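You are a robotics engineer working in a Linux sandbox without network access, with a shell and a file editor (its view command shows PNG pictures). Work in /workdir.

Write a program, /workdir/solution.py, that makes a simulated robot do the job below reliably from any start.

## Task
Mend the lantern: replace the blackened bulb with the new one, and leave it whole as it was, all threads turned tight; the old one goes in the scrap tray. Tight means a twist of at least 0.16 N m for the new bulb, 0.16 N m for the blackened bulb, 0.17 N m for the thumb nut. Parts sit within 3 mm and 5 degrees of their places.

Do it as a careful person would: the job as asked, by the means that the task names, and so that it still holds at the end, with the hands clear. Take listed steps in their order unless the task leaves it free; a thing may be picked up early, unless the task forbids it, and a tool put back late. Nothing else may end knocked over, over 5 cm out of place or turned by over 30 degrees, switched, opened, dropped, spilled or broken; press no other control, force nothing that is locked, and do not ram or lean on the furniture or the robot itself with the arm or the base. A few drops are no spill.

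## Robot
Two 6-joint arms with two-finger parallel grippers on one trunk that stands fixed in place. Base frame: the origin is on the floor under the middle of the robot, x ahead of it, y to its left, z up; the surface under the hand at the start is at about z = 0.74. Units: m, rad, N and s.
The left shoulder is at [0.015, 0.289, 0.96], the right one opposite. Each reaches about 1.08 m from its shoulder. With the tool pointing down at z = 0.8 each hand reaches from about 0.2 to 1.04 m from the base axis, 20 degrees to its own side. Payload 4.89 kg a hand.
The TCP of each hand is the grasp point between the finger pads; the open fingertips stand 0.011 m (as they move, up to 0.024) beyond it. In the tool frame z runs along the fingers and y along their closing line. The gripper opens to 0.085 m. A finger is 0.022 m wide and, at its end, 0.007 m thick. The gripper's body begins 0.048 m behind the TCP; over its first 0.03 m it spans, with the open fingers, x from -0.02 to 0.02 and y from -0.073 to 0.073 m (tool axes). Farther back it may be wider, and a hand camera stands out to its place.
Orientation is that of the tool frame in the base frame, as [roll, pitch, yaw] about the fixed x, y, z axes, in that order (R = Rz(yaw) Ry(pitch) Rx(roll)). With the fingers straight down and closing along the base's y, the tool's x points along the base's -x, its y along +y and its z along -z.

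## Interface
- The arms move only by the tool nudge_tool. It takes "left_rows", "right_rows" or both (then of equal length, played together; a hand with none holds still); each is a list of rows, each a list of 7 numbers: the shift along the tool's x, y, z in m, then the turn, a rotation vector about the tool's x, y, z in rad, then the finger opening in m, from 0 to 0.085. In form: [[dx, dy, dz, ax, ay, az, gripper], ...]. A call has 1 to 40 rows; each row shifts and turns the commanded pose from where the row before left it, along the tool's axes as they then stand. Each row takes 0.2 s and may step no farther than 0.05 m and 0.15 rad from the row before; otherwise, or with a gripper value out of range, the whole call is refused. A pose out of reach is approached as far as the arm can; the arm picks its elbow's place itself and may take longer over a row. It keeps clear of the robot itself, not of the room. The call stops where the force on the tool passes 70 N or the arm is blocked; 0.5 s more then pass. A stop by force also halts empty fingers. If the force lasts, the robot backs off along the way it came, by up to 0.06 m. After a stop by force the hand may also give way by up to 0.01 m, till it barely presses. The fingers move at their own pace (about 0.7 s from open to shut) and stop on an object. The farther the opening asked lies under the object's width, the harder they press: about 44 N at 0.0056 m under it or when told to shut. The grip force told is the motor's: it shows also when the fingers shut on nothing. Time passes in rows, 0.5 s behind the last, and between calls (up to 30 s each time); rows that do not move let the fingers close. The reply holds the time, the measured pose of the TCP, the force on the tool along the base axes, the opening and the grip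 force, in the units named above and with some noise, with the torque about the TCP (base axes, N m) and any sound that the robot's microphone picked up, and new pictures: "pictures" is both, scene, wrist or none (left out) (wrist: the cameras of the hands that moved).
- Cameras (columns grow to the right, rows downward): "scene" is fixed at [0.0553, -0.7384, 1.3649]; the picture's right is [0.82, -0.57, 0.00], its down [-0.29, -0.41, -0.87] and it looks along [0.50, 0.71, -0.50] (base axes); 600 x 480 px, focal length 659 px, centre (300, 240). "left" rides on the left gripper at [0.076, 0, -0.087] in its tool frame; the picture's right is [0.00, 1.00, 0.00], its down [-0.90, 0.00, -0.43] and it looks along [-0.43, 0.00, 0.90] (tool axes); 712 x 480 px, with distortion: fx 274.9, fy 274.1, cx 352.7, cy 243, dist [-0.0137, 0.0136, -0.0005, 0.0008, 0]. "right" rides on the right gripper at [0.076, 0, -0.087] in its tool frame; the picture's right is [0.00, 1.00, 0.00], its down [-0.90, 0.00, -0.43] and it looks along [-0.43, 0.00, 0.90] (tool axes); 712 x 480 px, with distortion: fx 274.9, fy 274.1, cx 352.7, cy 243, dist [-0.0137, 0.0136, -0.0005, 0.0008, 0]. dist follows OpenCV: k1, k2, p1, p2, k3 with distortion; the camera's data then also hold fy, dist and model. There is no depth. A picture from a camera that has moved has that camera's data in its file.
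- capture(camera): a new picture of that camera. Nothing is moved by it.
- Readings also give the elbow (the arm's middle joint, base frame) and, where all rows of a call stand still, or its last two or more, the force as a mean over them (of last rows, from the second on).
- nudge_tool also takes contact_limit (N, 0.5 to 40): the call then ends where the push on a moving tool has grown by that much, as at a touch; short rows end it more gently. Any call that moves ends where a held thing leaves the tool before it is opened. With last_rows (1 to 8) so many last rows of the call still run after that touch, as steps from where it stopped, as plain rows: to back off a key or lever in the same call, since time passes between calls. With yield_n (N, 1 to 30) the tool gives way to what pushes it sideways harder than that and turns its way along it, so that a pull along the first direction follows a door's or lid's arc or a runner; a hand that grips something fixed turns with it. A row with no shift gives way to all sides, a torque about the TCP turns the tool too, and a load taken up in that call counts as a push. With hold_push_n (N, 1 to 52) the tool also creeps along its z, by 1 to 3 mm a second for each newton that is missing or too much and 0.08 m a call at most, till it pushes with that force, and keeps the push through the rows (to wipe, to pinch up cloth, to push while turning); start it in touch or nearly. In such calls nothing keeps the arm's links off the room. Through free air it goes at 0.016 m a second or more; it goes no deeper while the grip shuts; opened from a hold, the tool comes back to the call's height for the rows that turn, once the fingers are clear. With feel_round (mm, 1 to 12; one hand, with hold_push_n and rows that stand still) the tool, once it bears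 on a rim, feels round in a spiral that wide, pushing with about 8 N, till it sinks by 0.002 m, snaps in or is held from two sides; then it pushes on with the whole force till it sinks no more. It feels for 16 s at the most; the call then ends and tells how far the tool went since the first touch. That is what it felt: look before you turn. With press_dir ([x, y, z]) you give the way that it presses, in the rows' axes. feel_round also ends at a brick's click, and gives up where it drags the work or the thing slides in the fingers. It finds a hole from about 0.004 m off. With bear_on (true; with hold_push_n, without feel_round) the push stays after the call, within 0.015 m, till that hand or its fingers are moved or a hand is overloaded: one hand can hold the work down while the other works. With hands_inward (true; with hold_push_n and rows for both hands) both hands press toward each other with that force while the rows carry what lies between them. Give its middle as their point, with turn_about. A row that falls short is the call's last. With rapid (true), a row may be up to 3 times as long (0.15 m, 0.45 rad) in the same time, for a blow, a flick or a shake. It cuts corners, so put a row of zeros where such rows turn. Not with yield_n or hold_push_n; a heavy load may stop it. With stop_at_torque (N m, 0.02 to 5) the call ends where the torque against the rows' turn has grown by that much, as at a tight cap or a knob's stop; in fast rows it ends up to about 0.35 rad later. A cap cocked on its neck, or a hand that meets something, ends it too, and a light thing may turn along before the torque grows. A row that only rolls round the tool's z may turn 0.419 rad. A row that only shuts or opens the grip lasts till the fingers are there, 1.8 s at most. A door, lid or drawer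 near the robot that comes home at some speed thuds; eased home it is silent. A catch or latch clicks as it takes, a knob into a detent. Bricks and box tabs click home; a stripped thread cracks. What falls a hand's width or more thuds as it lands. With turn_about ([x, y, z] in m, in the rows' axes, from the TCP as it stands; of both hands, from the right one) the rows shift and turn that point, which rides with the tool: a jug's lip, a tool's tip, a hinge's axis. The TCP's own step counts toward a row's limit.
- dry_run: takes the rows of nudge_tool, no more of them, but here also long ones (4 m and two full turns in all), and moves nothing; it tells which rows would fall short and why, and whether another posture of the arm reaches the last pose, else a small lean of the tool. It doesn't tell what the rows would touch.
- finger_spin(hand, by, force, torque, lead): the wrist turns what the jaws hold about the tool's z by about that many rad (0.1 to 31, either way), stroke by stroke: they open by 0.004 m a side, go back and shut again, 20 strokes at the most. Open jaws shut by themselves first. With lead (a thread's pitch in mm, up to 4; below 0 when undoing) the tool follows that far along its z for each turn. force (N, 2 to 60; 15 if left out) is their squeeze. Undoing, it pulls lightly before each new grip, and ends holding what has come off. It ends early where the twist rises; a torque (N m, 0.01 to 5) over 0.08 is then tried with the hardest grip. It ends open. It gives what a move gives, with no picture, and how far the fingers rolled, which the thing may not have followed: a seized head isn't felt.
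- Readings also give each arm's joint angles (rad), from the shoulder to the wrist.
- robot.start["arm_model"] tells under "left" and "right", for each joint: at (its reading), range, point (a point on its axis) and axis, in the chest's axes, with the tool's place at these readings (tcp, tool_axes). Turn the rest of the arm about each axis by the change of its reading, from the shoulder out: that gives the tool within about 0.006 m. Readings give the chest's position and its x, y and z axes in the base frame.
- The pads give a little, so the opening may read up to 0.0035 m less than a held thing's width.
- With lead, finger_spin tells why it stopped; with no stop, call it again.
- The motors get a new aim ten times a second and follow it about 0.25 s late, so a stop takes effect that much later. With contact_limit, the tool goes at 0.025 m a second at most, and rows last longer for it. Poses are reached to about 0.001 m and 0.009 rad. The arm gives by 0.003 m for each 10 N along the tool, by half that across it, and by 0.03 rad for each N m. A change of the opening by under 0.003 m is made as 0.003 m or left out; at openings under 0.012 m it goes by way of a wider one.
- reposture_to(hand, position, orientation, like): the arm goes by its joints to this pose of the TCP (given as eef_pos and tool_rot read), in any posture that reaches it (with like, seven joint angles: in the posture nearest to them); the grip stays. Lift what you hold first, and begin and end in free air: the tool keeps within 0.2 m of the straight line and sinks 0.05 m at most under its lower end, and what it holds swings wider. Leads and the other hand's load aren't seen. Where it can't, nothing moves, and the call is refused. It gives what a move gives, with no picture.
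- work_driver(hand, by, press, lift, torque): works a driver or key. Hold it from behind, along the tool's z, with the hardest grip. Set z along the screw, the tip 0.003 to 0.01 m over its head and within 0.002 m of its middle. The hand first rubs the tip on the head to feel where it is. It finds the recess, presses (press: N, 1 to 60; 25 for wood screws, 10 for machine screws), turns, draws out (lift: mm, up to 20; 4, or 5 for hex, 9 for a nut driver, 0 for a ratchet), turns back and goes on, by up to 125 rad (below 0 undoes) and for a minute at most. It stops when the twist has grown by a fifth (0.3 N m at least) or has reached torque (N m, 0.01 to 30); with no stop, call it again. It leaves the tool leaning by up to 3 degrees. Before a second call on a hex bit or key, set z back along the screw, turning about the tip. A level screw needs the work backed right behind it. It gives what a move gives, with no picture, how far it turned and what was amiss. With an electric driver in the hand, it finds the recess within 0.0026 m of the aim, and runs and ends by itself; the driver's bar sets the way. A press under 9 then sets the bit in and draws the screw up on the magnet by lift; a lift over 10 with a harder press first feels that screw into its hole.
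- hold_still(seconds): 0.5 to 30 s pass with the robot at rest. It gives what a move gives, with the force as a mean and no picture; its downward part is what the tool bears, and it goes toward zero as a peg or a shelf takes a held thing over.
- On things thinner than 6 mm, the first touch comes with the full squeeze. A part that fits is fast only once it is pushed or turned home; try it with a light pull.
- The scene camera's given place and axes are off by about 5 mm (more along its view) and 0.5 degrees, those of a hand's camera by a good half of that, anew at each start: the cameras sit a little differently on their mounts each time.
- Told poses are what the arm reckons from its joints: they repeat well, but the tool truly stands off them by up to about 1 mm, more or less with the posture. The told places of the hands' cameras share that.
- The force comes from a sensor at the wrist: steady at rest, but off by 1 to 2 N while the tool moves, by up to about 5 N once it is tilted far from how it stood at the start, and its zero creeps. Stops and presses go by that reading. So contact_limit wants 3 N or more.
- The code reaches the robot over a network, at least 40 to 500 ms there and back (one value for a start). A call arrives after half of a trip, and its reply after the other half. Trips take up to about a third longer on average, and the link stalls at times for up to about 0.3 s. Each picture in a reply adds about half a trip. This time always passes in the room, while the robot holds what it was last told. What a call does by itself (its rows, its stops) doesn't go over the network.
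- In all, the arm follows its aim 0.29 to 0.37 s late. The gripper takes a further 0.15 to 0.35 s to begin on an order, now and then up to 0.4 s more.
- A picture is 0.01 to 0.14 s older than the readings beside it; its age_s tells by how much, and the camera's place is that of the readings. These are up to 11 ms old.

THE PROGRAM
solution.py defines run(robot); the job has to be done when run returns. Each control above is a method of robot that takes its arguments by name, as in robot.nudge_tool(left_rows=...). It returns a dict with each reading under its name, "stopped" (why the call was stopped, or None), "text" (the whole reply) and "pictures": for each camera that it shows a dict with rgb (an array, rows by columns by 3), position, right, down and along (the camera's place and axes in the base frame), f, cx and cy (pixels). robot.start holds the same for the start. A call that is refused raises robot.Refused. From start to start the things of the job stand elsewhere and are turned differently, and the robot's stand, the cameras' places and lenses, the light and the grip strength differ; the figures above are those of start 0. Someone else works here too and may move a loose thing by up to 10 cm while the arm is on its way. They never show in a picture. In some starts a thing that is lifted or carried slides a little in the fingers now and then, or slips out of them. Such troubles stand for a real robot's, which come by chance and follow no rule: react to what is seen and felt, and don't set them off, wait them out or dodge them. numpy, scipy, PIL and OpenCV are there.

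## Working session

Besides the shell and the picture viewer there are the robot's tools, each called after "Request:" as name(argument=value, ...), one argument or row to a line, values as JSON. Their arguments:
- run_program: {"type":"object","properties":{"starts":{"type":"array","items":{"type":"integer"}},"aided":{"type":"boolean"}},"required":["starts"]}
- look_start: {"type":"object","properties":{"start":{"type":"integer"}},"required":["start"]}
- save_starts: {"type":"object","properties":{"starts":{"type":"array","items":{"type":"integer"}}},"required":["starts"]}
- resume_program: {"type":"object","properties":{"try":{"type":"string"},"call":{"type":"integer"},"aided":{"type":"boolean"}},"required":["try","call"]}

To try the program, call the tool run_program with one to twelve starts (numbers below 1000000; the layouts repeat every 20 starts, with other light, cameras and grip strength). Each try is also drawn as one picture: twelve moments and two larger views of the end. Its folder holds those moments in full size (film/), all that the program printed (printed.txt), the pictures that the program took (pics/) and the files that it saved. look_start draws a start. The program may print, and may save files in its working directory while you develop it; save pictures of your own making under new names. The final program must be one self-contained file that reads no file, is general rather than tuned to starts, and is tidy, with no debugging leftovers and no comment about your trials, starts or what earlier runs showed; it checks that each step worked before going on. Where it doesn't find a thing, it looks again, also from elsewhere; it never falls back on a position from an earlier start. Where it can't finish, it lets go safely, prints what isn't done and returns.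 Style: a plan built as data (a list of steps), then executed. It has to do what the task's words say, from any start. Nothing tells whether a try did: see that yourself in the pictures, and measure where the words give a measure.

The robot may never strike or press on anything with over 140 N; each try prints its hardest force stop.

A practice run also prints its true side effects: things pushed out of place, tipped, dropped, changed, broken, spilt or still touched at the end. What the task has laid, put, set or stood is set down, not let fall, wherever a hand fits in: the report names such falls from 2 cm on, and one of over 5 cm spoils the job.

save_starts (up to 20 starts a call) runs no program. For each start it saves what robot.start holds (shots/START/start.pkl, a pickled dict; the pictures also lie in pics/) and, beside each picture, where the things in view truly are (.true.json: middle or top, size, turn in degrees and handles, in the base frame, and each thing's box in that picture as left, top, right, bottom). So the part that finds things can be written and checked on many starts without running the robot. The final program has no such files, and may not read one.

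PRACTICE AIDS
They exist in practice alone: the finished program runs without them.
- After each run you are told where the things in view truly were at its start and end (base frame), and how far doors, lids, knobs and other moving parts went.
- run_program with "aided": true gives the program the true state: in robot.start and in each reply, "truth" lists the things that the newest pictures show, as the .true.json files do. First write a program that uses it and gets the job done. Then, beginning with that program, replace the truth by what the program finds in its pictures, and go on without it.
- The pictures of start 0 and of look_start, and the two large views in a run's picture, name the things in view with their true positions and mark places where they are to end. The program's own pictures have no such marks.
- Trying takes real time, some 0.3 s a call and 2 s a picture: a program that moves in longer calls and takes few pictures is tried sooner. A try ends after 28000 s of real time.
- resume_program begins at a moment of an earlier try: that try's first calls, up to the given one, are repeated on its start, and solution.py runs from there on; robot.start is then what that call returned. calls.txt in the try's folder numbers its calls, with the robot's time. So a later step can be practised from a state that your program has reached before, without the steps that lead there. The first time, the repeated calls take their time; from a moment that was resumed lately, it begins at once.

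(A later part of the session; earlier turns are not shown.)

View /workdir/dev/v.png

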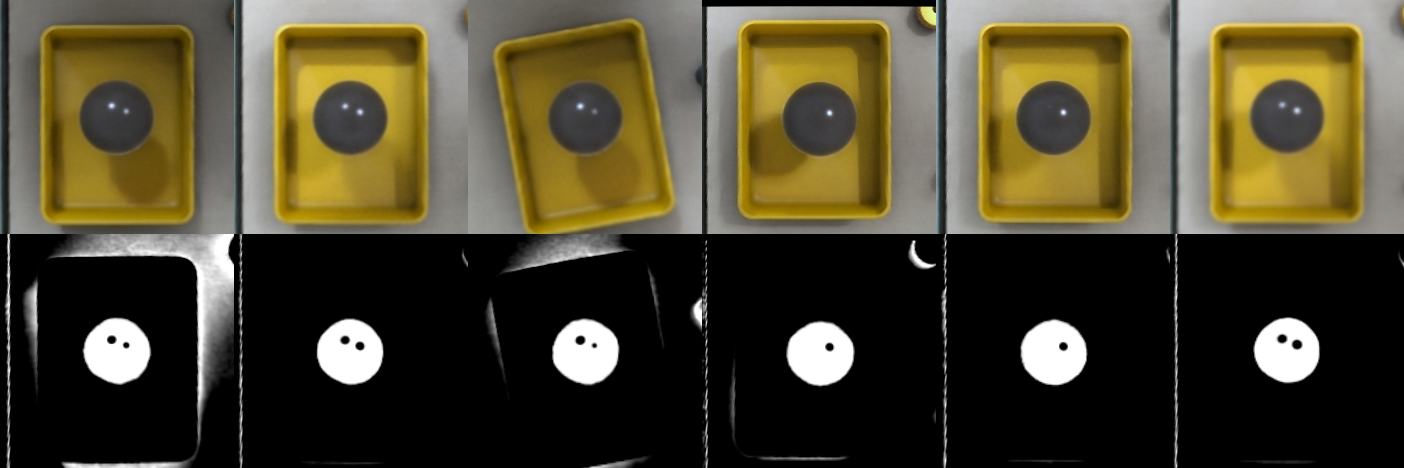

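```bash
cd /workdir; ls; ls dev src; wc -l src/*; cat src/a_head.py src/b_see.py
```

```text
dev
pics
runs
shots
solution.py
src
start0
dev:
build.sh
cam.py
e1.py
e2.py
e3.py
e4.py
e5.py
lib0.py
lib1.py
lint.py
load.py
m_left0.png
m_left1.png
m_right0.png
m_right1.png
m_scene0.png
m_scene1.png
mont.py
old_d_job.py
rec.py
short.sh
sum.sh
t1.py
t10.py
t11.py
t12.py
t13.py
t14.py
t15.pkl
t15.py
t2.py
t3.py
t4.py
t5.py
t6.py
t7.py
t8.py
t9.py
v.png
v2
v2.png
x1.py
x2.py

src:
a_head.py
b_see.py
c_move.py
d_thread.py
e_job.py
   94 src/a_head.py
  428 src/b_see.py
  143 src/c_move.py
  128 src/d_thread.py
  465 src/e_job.py
 1258 total
"""Mend the lantern: nuts off, cage off, change the bulb, cage on, nuts on.

One arm does the whole job and sees with its own hand camera. All lengths are in
metres, angles in radians, and places in the robot's base frame.
"""
import math
from dataclasses import dataclass

import cv2
import numpy as np
from scipy import ndimage
from scipy.optimize import least_squares
from scipy.spatial.transform import Rotation

# Sizes of the things.
BENCH = 0.74
NUT_RADIUS, NUT_BORE, NUT_HEAD, NUT_HEIGHT = 0.012, 0.0033, 0.0085, 0.014
KNOB_RADIUS = 0.011
CAGE_HEIGHT, EAR_THICKNESS, EAR_REACH = 0.108, 0.005, 0.062
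GLOBE_RADIUS, GLOBE_OVER_FOOT = 0.0225, 0.0515

# Heights on the whole lantern.
CAGE_SEAT = BENCH + 0.030
NUT_TOP = CAGE_SEAT + EAR_THICKNESS + NUT_HEIGHT
KNOB_TOP = CAGE_SEAT + CAGE_HEIGHT
SOCKET_TOP = CAGE_SEAT + 0.02
GLOBE_IN_SOCKET = CAGE_SEAT + GLOBE_OVER_FOOT
GLOBE_IN_HOLDER = BENCH + 0.004 + GLOBE_OVER_FOOT
TRAY_FLOOR = BENCH + 0.004

# Each colour's shades: log(R/G) and log(B/G) against the bench's, their spreads, and the least brightness.
COLOURS = {
    "bench": [(0.0, 0.0, 0.05, 0.07, 0.40)],
    "tape": [(0.04, -0.32, 0.06, 0.32, 0.50)],
    "red": [(0.86, -0.35, 0.35, 0.45, 0.08), (0.45, -0.02, 0.20, 0.17, 0.45)],
    "brass": [(0.20, -0.78, 0.17, 0.36, 0.12), (0.05, -0.40, 0.15, 0.30, 1.35)],
    "yellow": [(0.17, -1.60, 0.17, 0.55, 0.20)],
    "white": [(-0.07, 0.11, 0.06, 0.08, 0.55)],
    "dark": [(0.06, 0.06, 0.16, 0.18, 0.05)],
    "wood": [(0.20, -0.24, 0.09, 0.13, 0.20)],
}
# Channel mixes that show one colour and hide its neighbours; they place an edge without bias.
MIXES = {"red": (1.0, -1.0, 0.0), "brass": (-0.28, 1.63, -1.35), "white": (-1.0, 0.0, 1.0),
         "light": (0.5, 0.5, 0.0), "dark": (-0.5, -0.5, 0.0)}

UP = np.array([0.0, 0.0, 1.0])


@dataclass(frozen=True)
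class Shape:
    """How a round part looks and lies."""
    colour: str
    outline: tuple  # pairs of height over its foot and radius
    rests: tuple    # the tilts, in degrees, at which it lies still
    waist: float    # the height on its axis at which it is taken when it has fallen over
    radius: float   # at the waist


BULB_OUTLINE = ((0.0, 0.006), (0.004, 0.0125), (0.022, 0.0135)) + tuple(
    (GLOBE_OVER_FOOT + GLOBE_RADIUS * math.sin(angle), GLOBE_RADIUS * math.cos(angle))
    for angle in np.radians([-40, -15, 10, 35, 60, 88]))
NUT = Shape("brass", ((0.0, 0.006), (0.0055, 0.006), (0.0055, NUT_RADIUS), (NUT_HEIGHT, NUT_RADIUS)),
            (0, 36, 90, 180), NUT_HEIGHT - NUT_HEAD / 2, NUT_RADIUS)
CAGE = Shape("red", ((0.0, 0.039), (0.005, 0.039), (0.005, 0.034), (0.068, 0.034), (0.086, 0.024),
                     (0.093, KNOB_RADIUS), (CAGE_HEIGHT, KNOB_RADIUS)), (0, 95), 0.042, 0.034)
NEW_BULB = Shape("white", BULB_OUTLINE, (0, 77, 180), GLOBE_OVER_FOOT, GLOBE_RADIUS)
OLD_BULB = Shape("dark", BULB_OUTLINE, (0, 77, 180), GLOBE_OVER_FOOT, GLOBE_RADIUS)


class Trouble(Exception):
    """A step did not work out."""


def at(place, z):
    """The point at height z over a place."""
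    return np.array([place[0], place[1], z], float)


def heading(angle):
    return np.array([math.cos(angle), math.sin(angle), 0.0])


def apart(a, b):
    """Distance between two places, seen from above."""
    return math.hypot(a[0] - b[0], a[1] - b[1])


def wrap(angle, period=2 * math.pi):
    return (angle + period / 2) % period - period / 2


def across(left, right):
    """The yaw at which the fingers close along the line between two places."""
    return math.atan2(right[0] - left[0], left[1] - right[1])

# ---------------------------------------------------------------- seeing

def bench_colour(rgb):
    """The commonest warm, bright colour in the part of a survey that shows the front of the bench."""
    height, width = rgb.shape[:2]
    middle = rgb[height // 5:height // 2, width // 4:width * 3 // 4]
    pixels = cv2.blur(middle.astype(np.float32), (5, 5))[::3, ::3].reshape(-1, 3) + 1
    tint = np.log(pixels[:, [0, 2]] / pixels[:, [1]])
    warmth = tint[:, 0] - tint[:, 1]
    weights = np.clip((warmth - 0.08) / 0.1, 0, 1) * (warmth < 0.45) * (tint[:, 0] > -0.03) * pixels[:, 1] ** 2
    counts, r, b = np.histogram2d(*tint.T, bins=100, range=[[-0.5, 0.5], [-0.5, 0.5]], weights=weights + 1e-6)
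    i, j = np.unravel_index(ndimage.gaussian_filter(counts, 1.5).argmax(), counts.shape)
    near = np.hypot(tint[:, 0] - r[i] - 0.005, tint[:, 1] - b[j] - 0.005) < 0.035
    return np.average(pixels, axis=0, weights=near * weights + 1e-6)


class Camera:
    """A hand camera: its told seat on the tool, the error of that seat, and the bench's colour in it."""

    def __init__(self, picture, tool_position, tool_axes):
        self.seat = (picture["position"] - tool_position) @ tool_axes
        self.axes = np.array([picture[axis] for axis in ("right", "down", "along")]) @ tool_axes
        self.error = np.zeros(6)
        self.bench_colour = None


class View:
    """A picture, with the geometry to go between its pixels and the room."""

    def __init__(self, picture, camera, tool_position, tool_axes):
        self.picture, self.camera = picture, camera
        self.tool_position, self.tool_axes = tool_position, tool_axes
        if camera.bench_colour is None:
            camera.bench_colour = bench_colour(picture["rgb"])
        self.rgb = (picture["rgb"] / camera.bench_colour).astype(np.float32)
        self._shades = {}

    def pose(self, error=None):
        """The camera's place, and its axes as rows."""
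        error = self.camera.error if error is None else error
        axes = Rotation.from_rotvec(error[3:]).as_matrix() @ self.camera.axes @ self.tool_axes.T
        return self.tool_position + self.tool_axes @ (self.camera.seat + error[:3]), axes

    @property
    def eye(self):
        return self.pose()[0]

    def project(self, points, error=None):
        eye, axes = self.pose(error)
        local = (np.asarray(points) - eye) @ axes.T
        depth = np.maximum(local[..., 2], 1e-3)
        x, y = np.clip(local[..., 0] / depth, -2, 2), np.clip(local[..., 1] / depth, -2, 2)
        k1, k2, p1, p2, k3 = self.picture.get("dist", np.zeros(5))
        rr = x * x + y * y
        gain = 1 + rr * (k1 + rr * (k2 + rr * k3))
        u = x * gain + 2 * p1 * x * y + p2 * (rr + 2 * x * x)
        v = y * gain + p1 * (rr + 2 * y * y) + 2 * p2 * x * y
        f = self.picture["f"]
        return np.stack([f * u + self.picture["cx"], self.picture.get("fy", f) * v + self.picture["cy"]], -1)

    def shows(self, point, radius):
        """Whether a level disc lies wholly in the picture."""
        pixels = self.project(grid(point, radius, radius))
        return bool(((pixels > 2) & (pixels < np.array(self.rgb.shape[1::-1]) - 3)).all())

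    def slide(self, point, z):
        """Where the line of sight through a point passes the height z."""
        eye = self.eye
        return eye + (point - eye) * (z - eye[2]) / (point[..., 2:] - eye[2])

    def colour(self, name):
        """How well each pixel fits a named colour, from 0 to 1."""
        if name not in self._shades:
            red, green, blue = cv2.split(cv2.GaussianBlur(self.rgb, (0, 0), 0.9) + 0.01)
            fit = self.glare() if name == "brass" else 0 * green
            for r, b, r_spread, b_spread, least in COLOURS[name]:
                off = ((np.log(red / green) - r) / r_spread) ** 2 + ((np.log(blue / green) - b) / b_spread) ** 2
                fit = np.maximum(fit, np.clip(1.5 - off, 0, 1) * np.clip(4 * green / least - 3, 0, 1))
            self._shades[name] = fit * np.clip((0.62 - green) / 0.15, 0, 1) if name == "dark" else fit
        return self._shades[name]

    def mix(self, name):
        mixed = self.rgb @ np.array(MIXES[name], np.float32)
        return np.maximum(mixed, self.glare()) if name == "brass" else mixed

    def glare(self):
        """Where a lamp's mirror image has washed out the colour, as it does on brass."""
        brightest = min(255.0, 1.55 * float(self.camera.bench_colour[:2].mean()))
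        return np.clip((self.picture["rgb"][..., :2].mean(2, dtype=np.float32) / brightest - 0.86) / 0.09, 0, 1)

    def sample(self, image, points):
        """The image's values where a two-dimensional array of points shows; zero out of view."""
        pixels = self.project(points).astype(np.float32)
        return cv2.remap(image.astype(np.float32), pixels[..., 0], pixels[..., 1], cv2.INTER_LINEAR)


def grid(centre, half, step):
    """A level square of points."""
    ticks = np.arange(-half, half + step / 2, step)
    x, y = np.meshgrid(ticks, ticks, indexing="ij")
    return np.stack([x, y, 0 * x], -1) + centre


def ring_mean(image, inner, outer):
    """The mean over a ring round each cell; radii in cells."""
    ticks = np.arange(-math.ceil(outer), math.ceil(outer) + 1)
    distance = np.hypot(*np.meshgrid(ticks, ticks))
    kernel = ((distance >= inner) & (distance <= outer)).astype(np.float32)
    return cv2.filter2D(image, -1, kernel / kernel.sum(), borderType=cv2.BORDER_CONSTANT)


def triangulate(views, points):
    """The point nearest to the lines of sight through points found in several views."""
    rays = [(point - view.eye) / np.linalg.norm(point - view.eye) for view, point in zip(views, points)]
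    flatten = [np.eye(3) - np.outer(ray, ray) for ray in rays]
    return np.linalg.solve(sum(flatten), sum(matrix @ view.eye for matrix, view in zip(flatten, views)))


def find_discs(view, colour, radius, centre, half, least=0.5):
    """Round patches of a colour and size on the level of centre, as (score, point), best first."""
    step = radius / 8
    points = grid(centre, half + 2 * radius, step)
    patch = view.sample(view.colour(colour), points)
    score = ring_mean(patch, 2.5, 7) - ring_mean(patch, 11, 15)
    score = cv2.GaussianBlur(score, (0, 0), 1.0)
    peaks = (score == ndimage.maximum_filter(score, 13)) & (score > least)
    found = [(float(s), p) for s, p in zip(score[peaks], points[peaks]) if apart(p, centre) < half * 1.42]
    return sorted(found, key=lambda item: -item[0])


def fit_rim(view, colour, centre, radius, depth=0.0, axes=None, use=None, sign=1, reach=0.004):
    """Fit a circle to a coloured thing's outline and return its middle, radius and the share that fits.

    The circle lies level, or along the two given axes. With a depth it is the top of a cylinder
    whose side wall shows too. use(directions) picks the parts of the rim to go by; sign -1 fits a hole.
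    """
    axes = np.eye(3)[:2] if axes is None else np.asarray(axes)
    normal = np.cross(axes[0], axes[1])
    angles = np.linspace(0, 2 * math.pi, 72, endpoint=False)
    flat = np.stack([np.cos(angles), np.sin(angles)], 1)
    if use is not None:
        flat = flat[use(flat @ axes)]
    outward, eye = flat @ axes, view.eye
    design = np.column_stack([flat, np.ones(len(flat))])
    fine = view.mix(colour)
    coarse = view.colour(colour) if colour in COLOURS else fine
    centre, share = np.array(centre, float), 0.0
    pixel = max(0.0005, np.linalg.norm(centre - eye) / view.picture["f"])
    passes = (coarse, reach), (coarse, max(reach / 2, 2 * pixel)), (fine, 2.2 * pixel), (fine, 1.8 * pixel)
    for image, span in passes:
        rim = centre + radius * outward
        if depth:
            lower = rim - depth * normal - eye
            lower = eye + lower * ((centre - eye) @ normal) / (lower @ normal)[:, None]
            rim = np.where((((lower - rim) * outward).sum(1) > 0)[:, None], lower, rim)
        steps = np.linspace(-span - 2 * pixel, span + 2 * pixel, 81)
        pitch = steps[1] - steps[0]
        profiles = view.sample(image, rim[:, None] + steps[None, :, None] * outward[:, None])
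        fall = -sign * ndimage.gaussian_filter1d(profiles, 0.7 * pixel / pitch, axis=1, order=1, mode="nearest")
        fall[:, abs(steps) > span] = 0
        offsets, strength = steps[fall.argmax(1)], fall.max(1)
        valid = (strength > 0.25 * np.percentile(strength, 75)) & (abs(offsets) < span - pitch)
        weights, shift = valid.astype(float), np.zeros(3)
        for tolerance in np.geomspace(2 * span, max(1.2 * pixel, span / 3), 6):
            weighted = design.T * weights
            shift = np.linalg.solve(weighted @ design + np.diag([0.1, 0.1, 0.5]), weighted @ offsets)
            weights = valid * np.clip(1 - ((offsets - design @ shift) / tolerance) ** 2, 0, 1) ** 2
        centre, radius, share = centre + shift[:2] @ axes, radius + shift[2], float(np.mean(weights > 0.2))
    return centre, radius, share


def find_nut(view, guess, half=0.012):
    """The middle of the top of the nut nearest to a guess, or None."""
    found = find_discs(view, "brass", NUT_RADIUS, guess, half)
    for _, point in sorted(found, key=lambda item: apart(item[1], guess)):
        sight = point - view.eye
        point = point + at(sight, 0) * NUT_HEAD / 2 / abs(sight[2])
        top, radius, share = fit_rim(view, "brass", point, NUT_RADIUS, depth=NUT_HEAD)
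        if share > 0.5 and abs(radius - NUT_RADIUS) < 0.0015 and view.shows(top, radius):
            return top
    return None


def darkest_mouth(view, guess, half):
    """The point near a guess that looks most like the dark mouth of a nut's bore, and how clearly."""
    points = grid(guess, half + NUT_RADIUS, 0.0004)
    light = view.sample(view.mix("light"), points)
    face = ring_mean(light, 11, 20)
    uneven = np.sqrt(np.maximum(ring_mean(light ** 2, 11, 20) - face ** 2, 0))
    score = (face - ring_mean(light, 0, 7) - uneven) / (face + 0.05)
    score[np.linalg.norm(points - guess, axis=-1) > half] = -1
    return points.reshape(-1, 3)[score.argmax()], score.max()


def find_bore(view, guess, half=0.006):
    """The middle of a loose nut's top, told by the mouth of its bore, or None."""
    mouth, contrast = darkest_mouth(view, guess, half)
    mouth, radius, share = fit_rim(view, "light", mouth, NUT_BORE, sign=-1, reach=0.0012)
    return mouth if contrast > 0.12 and share > 0.6 and abs(radius - NUT_BORE) < 0.0007 else None


def find_knob(view, guess, half=0.012):
    """The middle of the top of the cage's knob, seen from nearly straight above, or None."""
    for _, point in find_discs(view, "red", KNOB_RADIUS, guess, half, least=0.4):
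        top, radius, share = fit_rim(view, "red", point, KNOB_RADIUS, depth=0.012)
        if share > 0.4 and abs(radius - KNOB_RADIUS) < 0.002:
            return top
    return None


def find_lantern(view, centre, half):
    """The two nuts of the whole lantern, the left one first, or None.

    Only the real lantern has brass discs of this size and spacing, red ears between them and a knob
    at the right height; the printed ones on the leaflet do not fit.
    """
    discs = find_discs(view, "brass", NUT_RADIUS, at(centre, NUT_TOP), half, least=0.45)[:12]
    best, best_score = None, 0.0
    for score_a, a in discs:
        for score_b, b in discs:
            if a[1] <= b[1] or abs(apart(a, b) - 2 * EAR_REACH) > 0.007:
                continue
            middle = (a + b) / 2
            knob = view.sample(view.colour("red"), grid(at(middle, KNOB_TOP - 0.003), 0.005, 0.001)).mean()
            flanks = [grid(at(middle + (nut - middle) * 1.55, BENCH), 0.03, 0.003) for nut in (a, b)]
            on_bench = max(view.sample(view.colour("bench"), flank).mean() for flank in flanks)
            score = score_a * score_b * knob * min(1.0, 4 * on_bench)
            if score > max(best_score, 0.15):
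                best, best_score = [a, b], score
    return best


def calibrate(camera, sightings, points):
    """Find the mount's error and the true places of fixed points from their pixels in many views.

    sightings are (view, name, pixel); points maps each name to a first guess at its known height.
    Returns the better points and the typical misfit in pixels.
    """
    names = list(points)
    first = np.array([points[name] for name in names])

    def misfit(values):
        error, shifts = values[:6], values[6:].reshape(-1, 3)
        pixels = [view.project(first[names.index(name)] + shifts[names.index(name)], error) - pixel
                  for view, name, pixel in sightings]
        return np.concatenate([np.ravel(pixels) / 0.3, error[:3] / 0.004, error[3:] / 0.008, shifts[:, 2] / 0.0003])

    start = np.concatenate([camera.error, np.zeros(3 * len(names))])
    result = least_squares(misfit, start, loss="soft_l1", f_scale=1.5, x_scale=0.001)
    camera.error = result.x[:6]
    better = {name: at(point, points[name][2]) for name, point in zip(names, first + result.x[6:].reshape(-1, 3))}
    return better, 0.3 * float(np.sqrt(np.mean(result.fun[:2 * len(sightings)] ** 2)))


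def find_ear_holes(view, middle, z, half):
    """The two holes of the cage's ears near a place, or None."""
    step = 0.0005
    points = grid(at(middle, z), EAR_REACH + half + 0.01, step)
    patch = view.sample(view.mix("red"), points)
    ring = ring_mean(patch, 9, 13)
    score = (ring - ring_mean(patch, 0, 6)) / (abs(ring) + 0.03)
    score *= ring_mean(view.sample(view.colour("red"), points), 10, 13) > 0.75
    peaks = (score == ndimage.maximum_filter(score, 15)) & (score > 0.35)
    holes = sorted(zip(score[peaks], points[peaks]), key=lambda item: -item[0])[:40]
    pairs = [(score_a + score_b, a, b) for i, (score_a, a) in enumerate(holes) for score_b, b in holes[:i]
             if abs(apart(a, b) - 2 * EAR_REACH) < 0.008 and apart((a + b) / 2, middle) < half]
    if not pairs:
        return None
    _, a, b = max(pairs, key=lambda item: item[0])
    return [fit_rim(view, "red", hole, 0.0031, sign=-1, reach=0.0016)[0] for hole in (a, b)]


def fit_globe(view, colour, guess):
    """The middle of a bulb's globe, its distance taken from its apparent size, or None."""
    sight = (guess - view.eye) / np.linalg.norm(guess - view.eye)
    sideways = np.cross(sight, view.pose()[1][1])
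    sideways /= np.linalg.norm(sideways)
    neck = sight * sight[2] - UP
    centre, radius, share = fit_rim(view, colour, guess, GLOBE_RADIUS, axes=[sideways, np.cross(sight, sideways)],
                                    use=lambda outward: outward @ neck < 0.4, reach=0.007)
    if share < 0.4 or abs(radius - GLOBE_RADIUS) > 0.005:
        return None
    ray = centre - view.eye
    return view.eye + ray * GLOBE_RADIUS / radius * math.hypot(1, radius / np.linalg.norm(ray))


def trace_held_globe(view, guess):
    """The middle of a globe between the fingers, by those arcs of its outline that the pads do not shade."""
    red, green, blue = cv2.split(np.log(cv2.GaussianBlur(view.rgb, (0, 0), 0.9) + 0.05))
    image = np.dstack([green, 5 * (blue - red)])
    angles = np.radians(np.concatenate([np.arange(26, 58, 2), np.arange(124, 156, 2), np.arange(222, 320, 3)]))
    best = np.array(guess, float)
    for span in (0.01, 0.0012):
        ticks = np.linspace(-span, span, 41)
        centres = best + np.stack(np.meshgrid(ticks, 0.0, ticks), -1).reshape(-1, 3) @ view.tool_axes.T
        rays = centres - view.eye
        distance = np.linalg.norm(rays, axis=1, keepdims=True)
        sideways = np.cross(rays, view.pose()[1][1])
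        sideways /= np.linalg.norm(sideways, axis=1, keepdims=True)
        upward = np.cross(rays / distance, sideways)
        outward = sideways[:, None] * np.cos(angles)[:, None] + upward[:, None] * np.sin(angles)[:, None]
        radius = (GLOBE_RADIUS / np.sqrt(1 - (GLOBE_RADIUS / distance) ** 2))[..., None]
        inside, outside = (view.sample(image, centres[:, None] + outward * (radius + gap)) for gap in (-0.0006, 0.0006))
        best = centres[np.sqrt(np.linalg.norm(inside - outside, axis=-1)).mean(1).argmax()]
    return best


def find_tray(view, guess, half):
    """The middle of the yellow tray's floor, or None."""
    step = 0.002
    points = grid(at(guess, BENCH + 0.03), half + 0.1, step)
    yellow = ndimage.binary_opening(view.sample(view.colour("yellow"), points) > 0.4, iterations=2)
    labels, count = ndimage.label(ndimage.binary_closing(yellow, iterations=2))
    if not count:
        return None
    cells = np.argwhere(labels == 1 + np.bincount(labels.ravel())[1:].argmax())
    middle, sides, _ = cv2.minAreaRect(cells.astype(np.float32))
    if min(sides) * step < 0.07:
        return None
    return at(points[0, 0] + at(middle, 0) * step, TRAY_FLOOR)


@dataclass
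class Pose:
    """How a part lies: the point of its waist, its axis's tilt, and the heading that its top leans to."""
    waist: np.ndarray
    tilt: float
    heading: float


def rings_of(shape, tilt, turn=0.0):
    """Rings of points round a tilted part, from its waist."""
    angles = np.linspace(0, 2 * math.pi, 24, endpoint=False)
    rings = [np.stack([radius * np.cos(angles), radius * np.sin(angles), 0 * angles + height - shape.waist], 1)
             for height, radius in shape.outline]
    return np.array(rings) @ Rotation.from_euler("yz", [tilt, turn]).as_matrix().T


def silhouette(view, rings, middle, step, half):
    """What a part hides of the level of middle, on a grid of 2 * half + 1 cells a side."""
    cells = ((view.slide(rings, middle[2]) - middle)[..., 1::-1] / step + half) * 3 + 1
    image = np.zeros((6 * half + 3, 6 * half + 3), np.float32)
    for pair in zip(cells, cells[1:]):
        cv2.fillConvexPoly(image, cv2.convexHull(np.rint(np.concatenate(pair)).astype(np.int32)), 1.0)
    return cv2.resize(image, (2 * half + 1, 2 * half + 1), interpolation=cv2.INTER_AREA)


def fit_pose(views, shape, guess, floor, turns=72):
    """The resting pose near a guess whose silhouettes fit best, and for each view how well, from 0 to 1."""
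    size = shape.outline[-1][0] / 2 + shape.radius
    step, half, reach = size / 32, 40, 24
    poses = [(math.radians(tilt), turn) for tilt in shape.rests
             for turn in np.linspace(-math.pi, math.pi, turns if tilt % 180 else 1, endpoint=False)]
    middle = at(guess, floor + shape.radius)
    for _ in range(2):
        points = grid(middle, (half + reach) * step, step)
        patches = [view.sample(view.colour(shape.colour), points) for view in views]
        patches = [np.maximum(patch, ndimage.binary_fill_holes(ndimage.binary_closing(patch > 0.4)))
                   for patch in patches]
        trials = []
        for tilt, turn in poses:
            rings = rings_of(shape, tilt, turn)
            waist = at(middle, floor - rings[..., 2].min())
            shades = [silhouette(view, waist + rings, middle, step, half) for view in views]
            gain = sum(cv2.matchTemplate(2 * patch - 1, shade, cv2.TM_CCORR) for patch, shade in zip(patches, shades))
            cell = np.array(np.unravel_index(gain.argmax(), gain.shape))
            trials.append((gain.max(), Pose(waist + at(cell - reach, 0) * step, tilt, turn), shades, cell))
        _, pose, shades, (i, j) = max(trials, key=lambda trial: trial[0])
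        middle = pose.waist
    fits = []
    for patch, shade in zip(patches, shades):
        patch = patch[i:i + 2 * half + 1, j:j + 2 * half + 1]
        border = ndimage.binary_dilation(shade > 0, iterations=6) & (shade == 0)
        fits.append((patch * shade).sum() / shade.sum() - patch[border].mean())
    return pose, np.array(fits)


def find_part(view, shape, guess, half, avoid):
    """The waist of the part nearest to a guess, whose height is that of the ground, or None."""
    discs = find_discs(view, shape.colour, shape.radius * 1.1, guess + shape.radius * UP, half, least=0.2)[:12]
    for _, point in sorted(discs, key=lambda item: apart(item[1], guess)):
        pose, fits = fit_pose([view], shape, point, guess[2], turns=12)
        if fits[0] > 0.65 and all(apart(pose.waist, other) > 0.02 for other in avoid):
            return pose.waist
    return None


def read_pose(views, shape, guess, floor):
    """How a part lies, from views all round it, the first from straight above; None where they disagree.

    A nut that leans on its rim has the outline of a standing one, but its bore is off the middle.
    """
    pose, fits = fit_pose(views, shape, guess, floor)
    clear = [view for view, fit in zip(views, fits) if fit > 0.85 * np.median(fits)]
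    pose, fits = fit_pose(clear, shape, pose.waist, floor)
    note("pose", pose.waist * 1000, round(math.degrees(pose.tilt)), round(math.degrees(pose.heading)), fits)  #dev
    if len(clear) < 3 or fits.min() < 0.6:
        return None
    if shape is NUT and pose.tilt < 1:
        top = fit_rim(views[0], "brass", at(pose.waist, floor + NUT_HEIGHT), NUT_RADIUS, depth=NUT_HEAD)[0]
        off = darkest_mouth(views[0], top, 0.0048)[0] - top
        leans = np.linalg.norm(off) > 0.0016
        note("bore off", off * 1000)  #dev
        pose = Pose(at(top, pose.waist[2]), math.radians(NUT.rests[1]) * leans, math.atan2(off[1], off[0]))
    return pose


class BenchMap:
    """How far each place of the bench is from anything that is not bare bench."""
    STEP, HALF = 0.004, 0.32

    def __init__(self, view, centre):
        self.points = grid(at(centre, BENCH), self.HALF, self.STEP)
        bare = view.sample(np.maximum(view.colour("bench"), view.colour("tape")), self.points) > 0.3
        taken = ndimage.binary_opening(~bare, np.ones((2, 2)))
        self.room = ndimage.distance_transform_edt(np.pad(~taken, 1))[1:-1, 1:-1] * self.STEP

    def distance(self, place):
        return np.linalg.norm(self.points[..., :2] - np.asarray(place)[:2], axis=-1)

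    def reserve(self, place, radius):
        self.room = np.minimum(self.room, self.distance(place) - radius)

    def room_at(self, offset):
        """The room at an offset from each place."""
        return ndimage.shift(self.room, -offset[:2] / self.STEP, order=1)
```

```bash
cd /workdir; cat src/c_move.py src/d_thread.py
```

```text
# ---------------------------------------------------------------- moving

ROW_SHIFT, ROW_TURN, ROW_ROLL = 0.04, 0.14, 0.418
SHUT, WIDE_OPEN = 0.0, 0.085
FINGERS_DOWN = np.diag([-1.0, 1.0, -1.0])


class Dropped(Trouble):
    """What the hand held is gone."""


def attitude(yaw, lean=(0.0, 0.0, 0.0)):
    """The tool's axes with the fingers down, turned by yaw and then leant by a rotation vector."""
    return Rotation.from_rotvec(lean).as_matrix() @ Rotation.from_euler("z", yaw).as_matrix() @ FINGERS_DOWN


class Hand:
    """One arm with its gripper and camera. At yaw 0 the camera is on the robot's side of the fingers."""

    def __init__(self, robot, side):
        self.robot, self.side = robot, side
        self.reading = robot.start
        self.opening = WIDE_OPEN
        self.camera = Camera(robot.start["pictures"][side], self.position, self.axes)

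    def read(self, name):
        return np.array(self.reading[f"{self.side}_{name}"], float)

    @property
    def position(self):
        return self.read("eef_pos")

    @property
    def axes(self):
        return Rotation.from_euler("xyz", self.read("tool_rot")).as_matrix()

    @property
    def lean(self):
        tip = np.cross(-UP, self.axes[:, 2])
        size = np.linalg.norm(tip)
        return tip * math.atan2(size, -self.axes[2, 2]) / max(size, 1e-9)

    @property
    def yaw(self):
        upright = Rotation.from_rotvec(-self.lean).as_matrix() @ self.axes
        return math.atan2(-upright[1, 0], -upright[0, 0])

    @property
    def width(self):
        return float(self.read("grip_width"))

    @property
    def twist(self):
        """The torque that resists a clockwise turn."""
        return float(self.read("moment")[2])

    def play(self, rows, pictures="none", **options):
        """Run rows; True where a touch or a torque that was asked for ended them."""
        for first in range(0, len(rows), 40):
            part = [[float(value) for value in row] for row in rows[first:first + 40]]
            self.reading = self.robot.nudge_tool(**{f"{self.side}_rows": part}, pictures=pictures, **options)
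            self.opening = part[-1][6]
            why = self.reading["stopped"]
            if not why:
                continue
            if "left the tool" in why or "shut on nothing" in why:
                raise Dropped(why)
            if "as much as was asked" in why or "amount asked" in why or "feel_round" in options:
                return True
            raise Trouble(why)
        return False

    def rows_to(self, position, yaw, lean=(0.0, 0.0, 0.0), step=ROW_SHIFT):
        """Rows along the straight line from the present pose."""
        shift, yaw_0, lean_0, axes = position - self.position, self.yaw, self.lean, self.axes
        turn = math.hypot(yaw - yaw_0, np.linalg.norm(lean - lean_0))
        count = max(1, math.ceil(np.linalg.norm(shift) / step), math.ceil(turn / ROW_TURN))
        rows = []
        for share in np.arange(1, count + 1) / count:
            ahead = attitude(yaw_0 + share * (yaw - yaw_0), lean_0 + share * (lean - lean_0))
            rows.append([*(shift @ axes / count), *Rotation.from_matrix(axes.T @ ahead).as_rotvec(), self.opening])
            axes = ahead
        return rows

    def move(self, position, yaw=None, lean=(0.0, 0.0, 0.0), opening=None, touch=None):
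        """Go to a pose; with touch (N), slowly, and True where something was met on the way."""
        self.opening = self.opening if opening is None else opening
        rows = self.rows_to(position, self.yaw if yaw is None else yaw, np.array(lean))
        met = self.play(rows, contact_limit=touch) if touch else self.play(rows)
        if not met and np.linalg.norm(self.position - position) > 0.012:
            raise Trouble("the hand did not get to where it was sent")
        return met

    def settle(self, position, yaw, lean=(0.0, 0.0, 0.0)):
        """Go to a pose in free air and take out what is left of the error."""
        for _ in range(3):
            self.move(position, yaw, lean)
            if np.linalg.norm(self.position - position) < 0.0003:
                break

    def lower(self, position, force, expected):
        """Go down to a place till something bears; a touch above the expected height is tried twice."""
        if self.move(position, lean=self.lean, touch=force) and self.position[2] > expected:
            self.move(position, lean=self.lean, touch=force)
        return self.position[2] <= expected

    def insert(self, position, mouth):
        """Lower the held part into a fit, feeling round where it stops on a rim; True once it is under the mouth."""
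        if not self.lower(position, 5, mouth):
            note("rim", (self.position - position) * 1000)  #dev
            self.play([push_row(0, SHUT)], hold_push_n=8, feel_round=4)
        note("inserted", (self.position - position) * 1000)  #dev
        return self.position[2] <= mouth and apart(self.position, position) < 0.005

    def travel(self, position, yaw, over, opening=None):
        """Go up to the height over, across, and down to a pose."""
        if self.position[2] < over - 0.005:
            self.move(at(self.position, over), lean=self.lean)
        if position[2] < over - 0.005:
            self.move(at(position, over), yaw, opening=opening)
        self.move(position, yaw, opening=opening)

    def grip(self, opening):
        self.play([[0, 0, 0, 0, 0, 0, opening]])

    def rest(self):
        self.grip(self.opening)

    def look(self):
        self.play([push_row(0, self.opening)], pictures="wrist")
        return View(self.reading["pictures"][self.side], self.camera, self.position, self.axes)


def roll_rows(angle, pitch, opening, fast=True):
    """Rows that turn about the tool's axis, clockwise from above, and follow a thread's pitch."""
    count = max(1, math.ceil(abs(angle) / (ROW_ROLL if fast else ROW_TURN)))
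    return [[0, 0, pitch * angle / count / (2 * math.pi), 0, 0, angle / count, opening]] * count


def push_row(distance, opening):
    return [0, 0, distance, 0, 0, 0, opening]



# ---------------------------------------------------------------- threads

SEATING_TWIST, TIGHT_TWIST, ENOUGH_TWIST = 0.13, 0.28, 0.22
PULL = 0.0022


class Jammed(Trouble):
    """A part stopped turning well above its seat."""


@dataclass
class Thread:
    """A stud or the socket, and how the hand works the part on it."""
    name: str
    axis: np.ndarray    # the hand's place when it grips the seated part
    yaw: float          # the middle of the arc that the hand has room for
    arc: float
    pitch: float
    run: float          # how far the part rises before it comes free
    width: float
    opening: float
    rise: float = 0.0   # how far the part is over its seat now; None where no part is known to be on

    def advance(self, angle):
        """How far a turn moves the part."""
        return angle * self.pitch / (2 * math.pi)

    def start(self, direction):
        """The yaw at which a stroke begins; direction 1 tightens, -1 undoes."""
        return self.yaw + direction * self.arc / 2


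def grip_and_turn(hand, thread, height, direction, angle, fast, after=(), **options):
    """From open jaws: line up with the thread, shut, and make one stroke."""
    rows = hand.rows_to(thread.axis + height * UP, thread.start(direction)) + [push_row(0, SHUT)]
    rows += roll_rows(direction * angle, thread.pitch, SHUT, fast and thread.pitch < 0.002) + list(after)
    stopped = hand.play(rows, **options)
    if abs(hand.width - thread.width) > 0.004:
        thread.rise = None
        raise Trouble(f"the jaws did not close on the {thread.name}")
    return stopped


def let_go_and_return(hand, thread, direction, before=()):
    """Open the jaws and roll back to the start of the arc."""
    back = hand.yaw - thread.start(direction)
    hand.play([*before, push_row(0, thread.opening), *roll_rows(back, 0, thread.opening)])


def unscrew(hand, thread):
    """Turn a part off its thread, stroke by stroke, with a light pull after each; ends holding it."""
    stroke = thread.advance(thread.arc)
    for _ in range(math.ceil(2 * thread.run / stroke)):
        height = float(np.clip(thread.rise - 0.001, 0, thread.run - 0.002))
        grip_and_turn(hand, thread, height, -1, thread.arc, True, after=[push_row(-PULL, SHUT)])
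        thread.rise += stroke
        followed = hand.position[2] - thread.axis[2] - height - stroke > PULL / 2
        if followed and not hand.move(hand.position + 0.004 * UP, touch=5):
            note("off", thread.rise)  #dev
            thread.rise = None
            return
        let_go_and_return(hand, thread, -1, before=[push_row(PULL, SHUT)])
    raise Trouble(f"the {thread.name} does not come off")


def start_thread(hand, thread, seated):
    """Set the held part on its thread and turn it till it holds a pull; seated is the hand's place with it home."""
    hand.settle(seated + (thread.run + 0.015) * UP, thread.start(1))
    if not hand.insert(seated, seated[2] + 1.35 * thread.run):
        raise Trouble(f"the {thread.name} does not go onto its thread")
    for _ in range(math.ceil(3 * math.pi / thread.arc)):
        pivot = (at(thread.axis, hand.position[2]) - hand.position) @ hand.axes
        hand.play([push_row(0.001, SHUT), *roll_rows(thread.arc, thread.pitch, SHUT, False)],
                  stop_at_torque=0.2, turn_about=[float(value) for value in pivot * (np.linalg.norm(pivot) > 0.001)])
        pressed = hand.position[2]
        hand.play([push_row(-0.001 - PULL, SHUT)])
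        caught = hand.position[2] - pressed < PULL / 2
        note("start_thread", pressed - thread.axis[2], hand.position[2] - pressed, caught)  #dev
        let_go_and_return(hand, thread, 1, before=[push_row(PULL, SHUT)])
        if caught:
            thread.rise = thread.run - thread.advance(thread.arc)
            return
        hand.play(hand.rows_to(thread.axis + thread.run * UP, thread.start(1)) + [push_row(0, SHUT)])
    raise Trouble(f"the {thread.name} does not catch its thread")


def tighten(hand, thread, zero, wanted):
    """Go on with the present stroke in small steps; return the greatest twist that was met twice running."""
    twist, met = 0.0, 0.0
    while met < wanted:
        step = float(np.clip((wanted - hand.twist + zero) / 1.5, 0.025, 0.08))
        if hand.yaw - step < thread.start(-1):
            break
        hand.play(roll_rows(step, thread.pitch, SHUT, False))
        met, twist = max(met, min(twist, hand.twist - zero)), hand.twist - zero
        note("tighten", round(twist, 2))  #dev
    return met


def screw_home(hand, thread):
    """Turn a started part down till it is tight; ends with open jaws.

    The strokes are fast, then slow near the seat, and go step by step once the part resists.
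    Where weak jaws slip first, a little less twist has to do.
    """
    wanted, seated = TIGHT_TWIST, False
    while thread.rise > -thread.run:
        zero, near = hand.twist, thread.rise < thread.advance(thread.arc + 2.5)
        stopped = grip_and_turn(hand, thread, max(thread.rise, 0.0), 1, 0.0 if seated else thread.arc, not near,
                                stop_at_torque=SEATING_TWIST if near else TIGHT_TWIST)
        resists = hand.twist - zero > SEATING_TWIST
        twist = tighten(hand, thread, zero, wanted) if seated or stopped else 0.0
        thread.rise -= thread.advance(thread.start(1) - hand.yaw)
        if twist >= wanted:
            hand.grip(thread.opening)
            note("tight", thread.rise, zero, hand.twist)  #dev
            if thread.rise > 0.0015:
                raise Jammed(f"the {thread.name} jams above its seat")
            thread.rise = 0.0
            return
        if seated and twist > SEATING_TWIST:
            wanted = max(ENOUGH_TWIST, wanted - 0.015)
        seated = resists or twist > SEATING_TWIST or thread.rise < -0.0003
        let_go_and_return(hand, thread, 1)
    thread.rise = 0.0
    raise Trouble(f"the {thread.name} does not get tight")
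```

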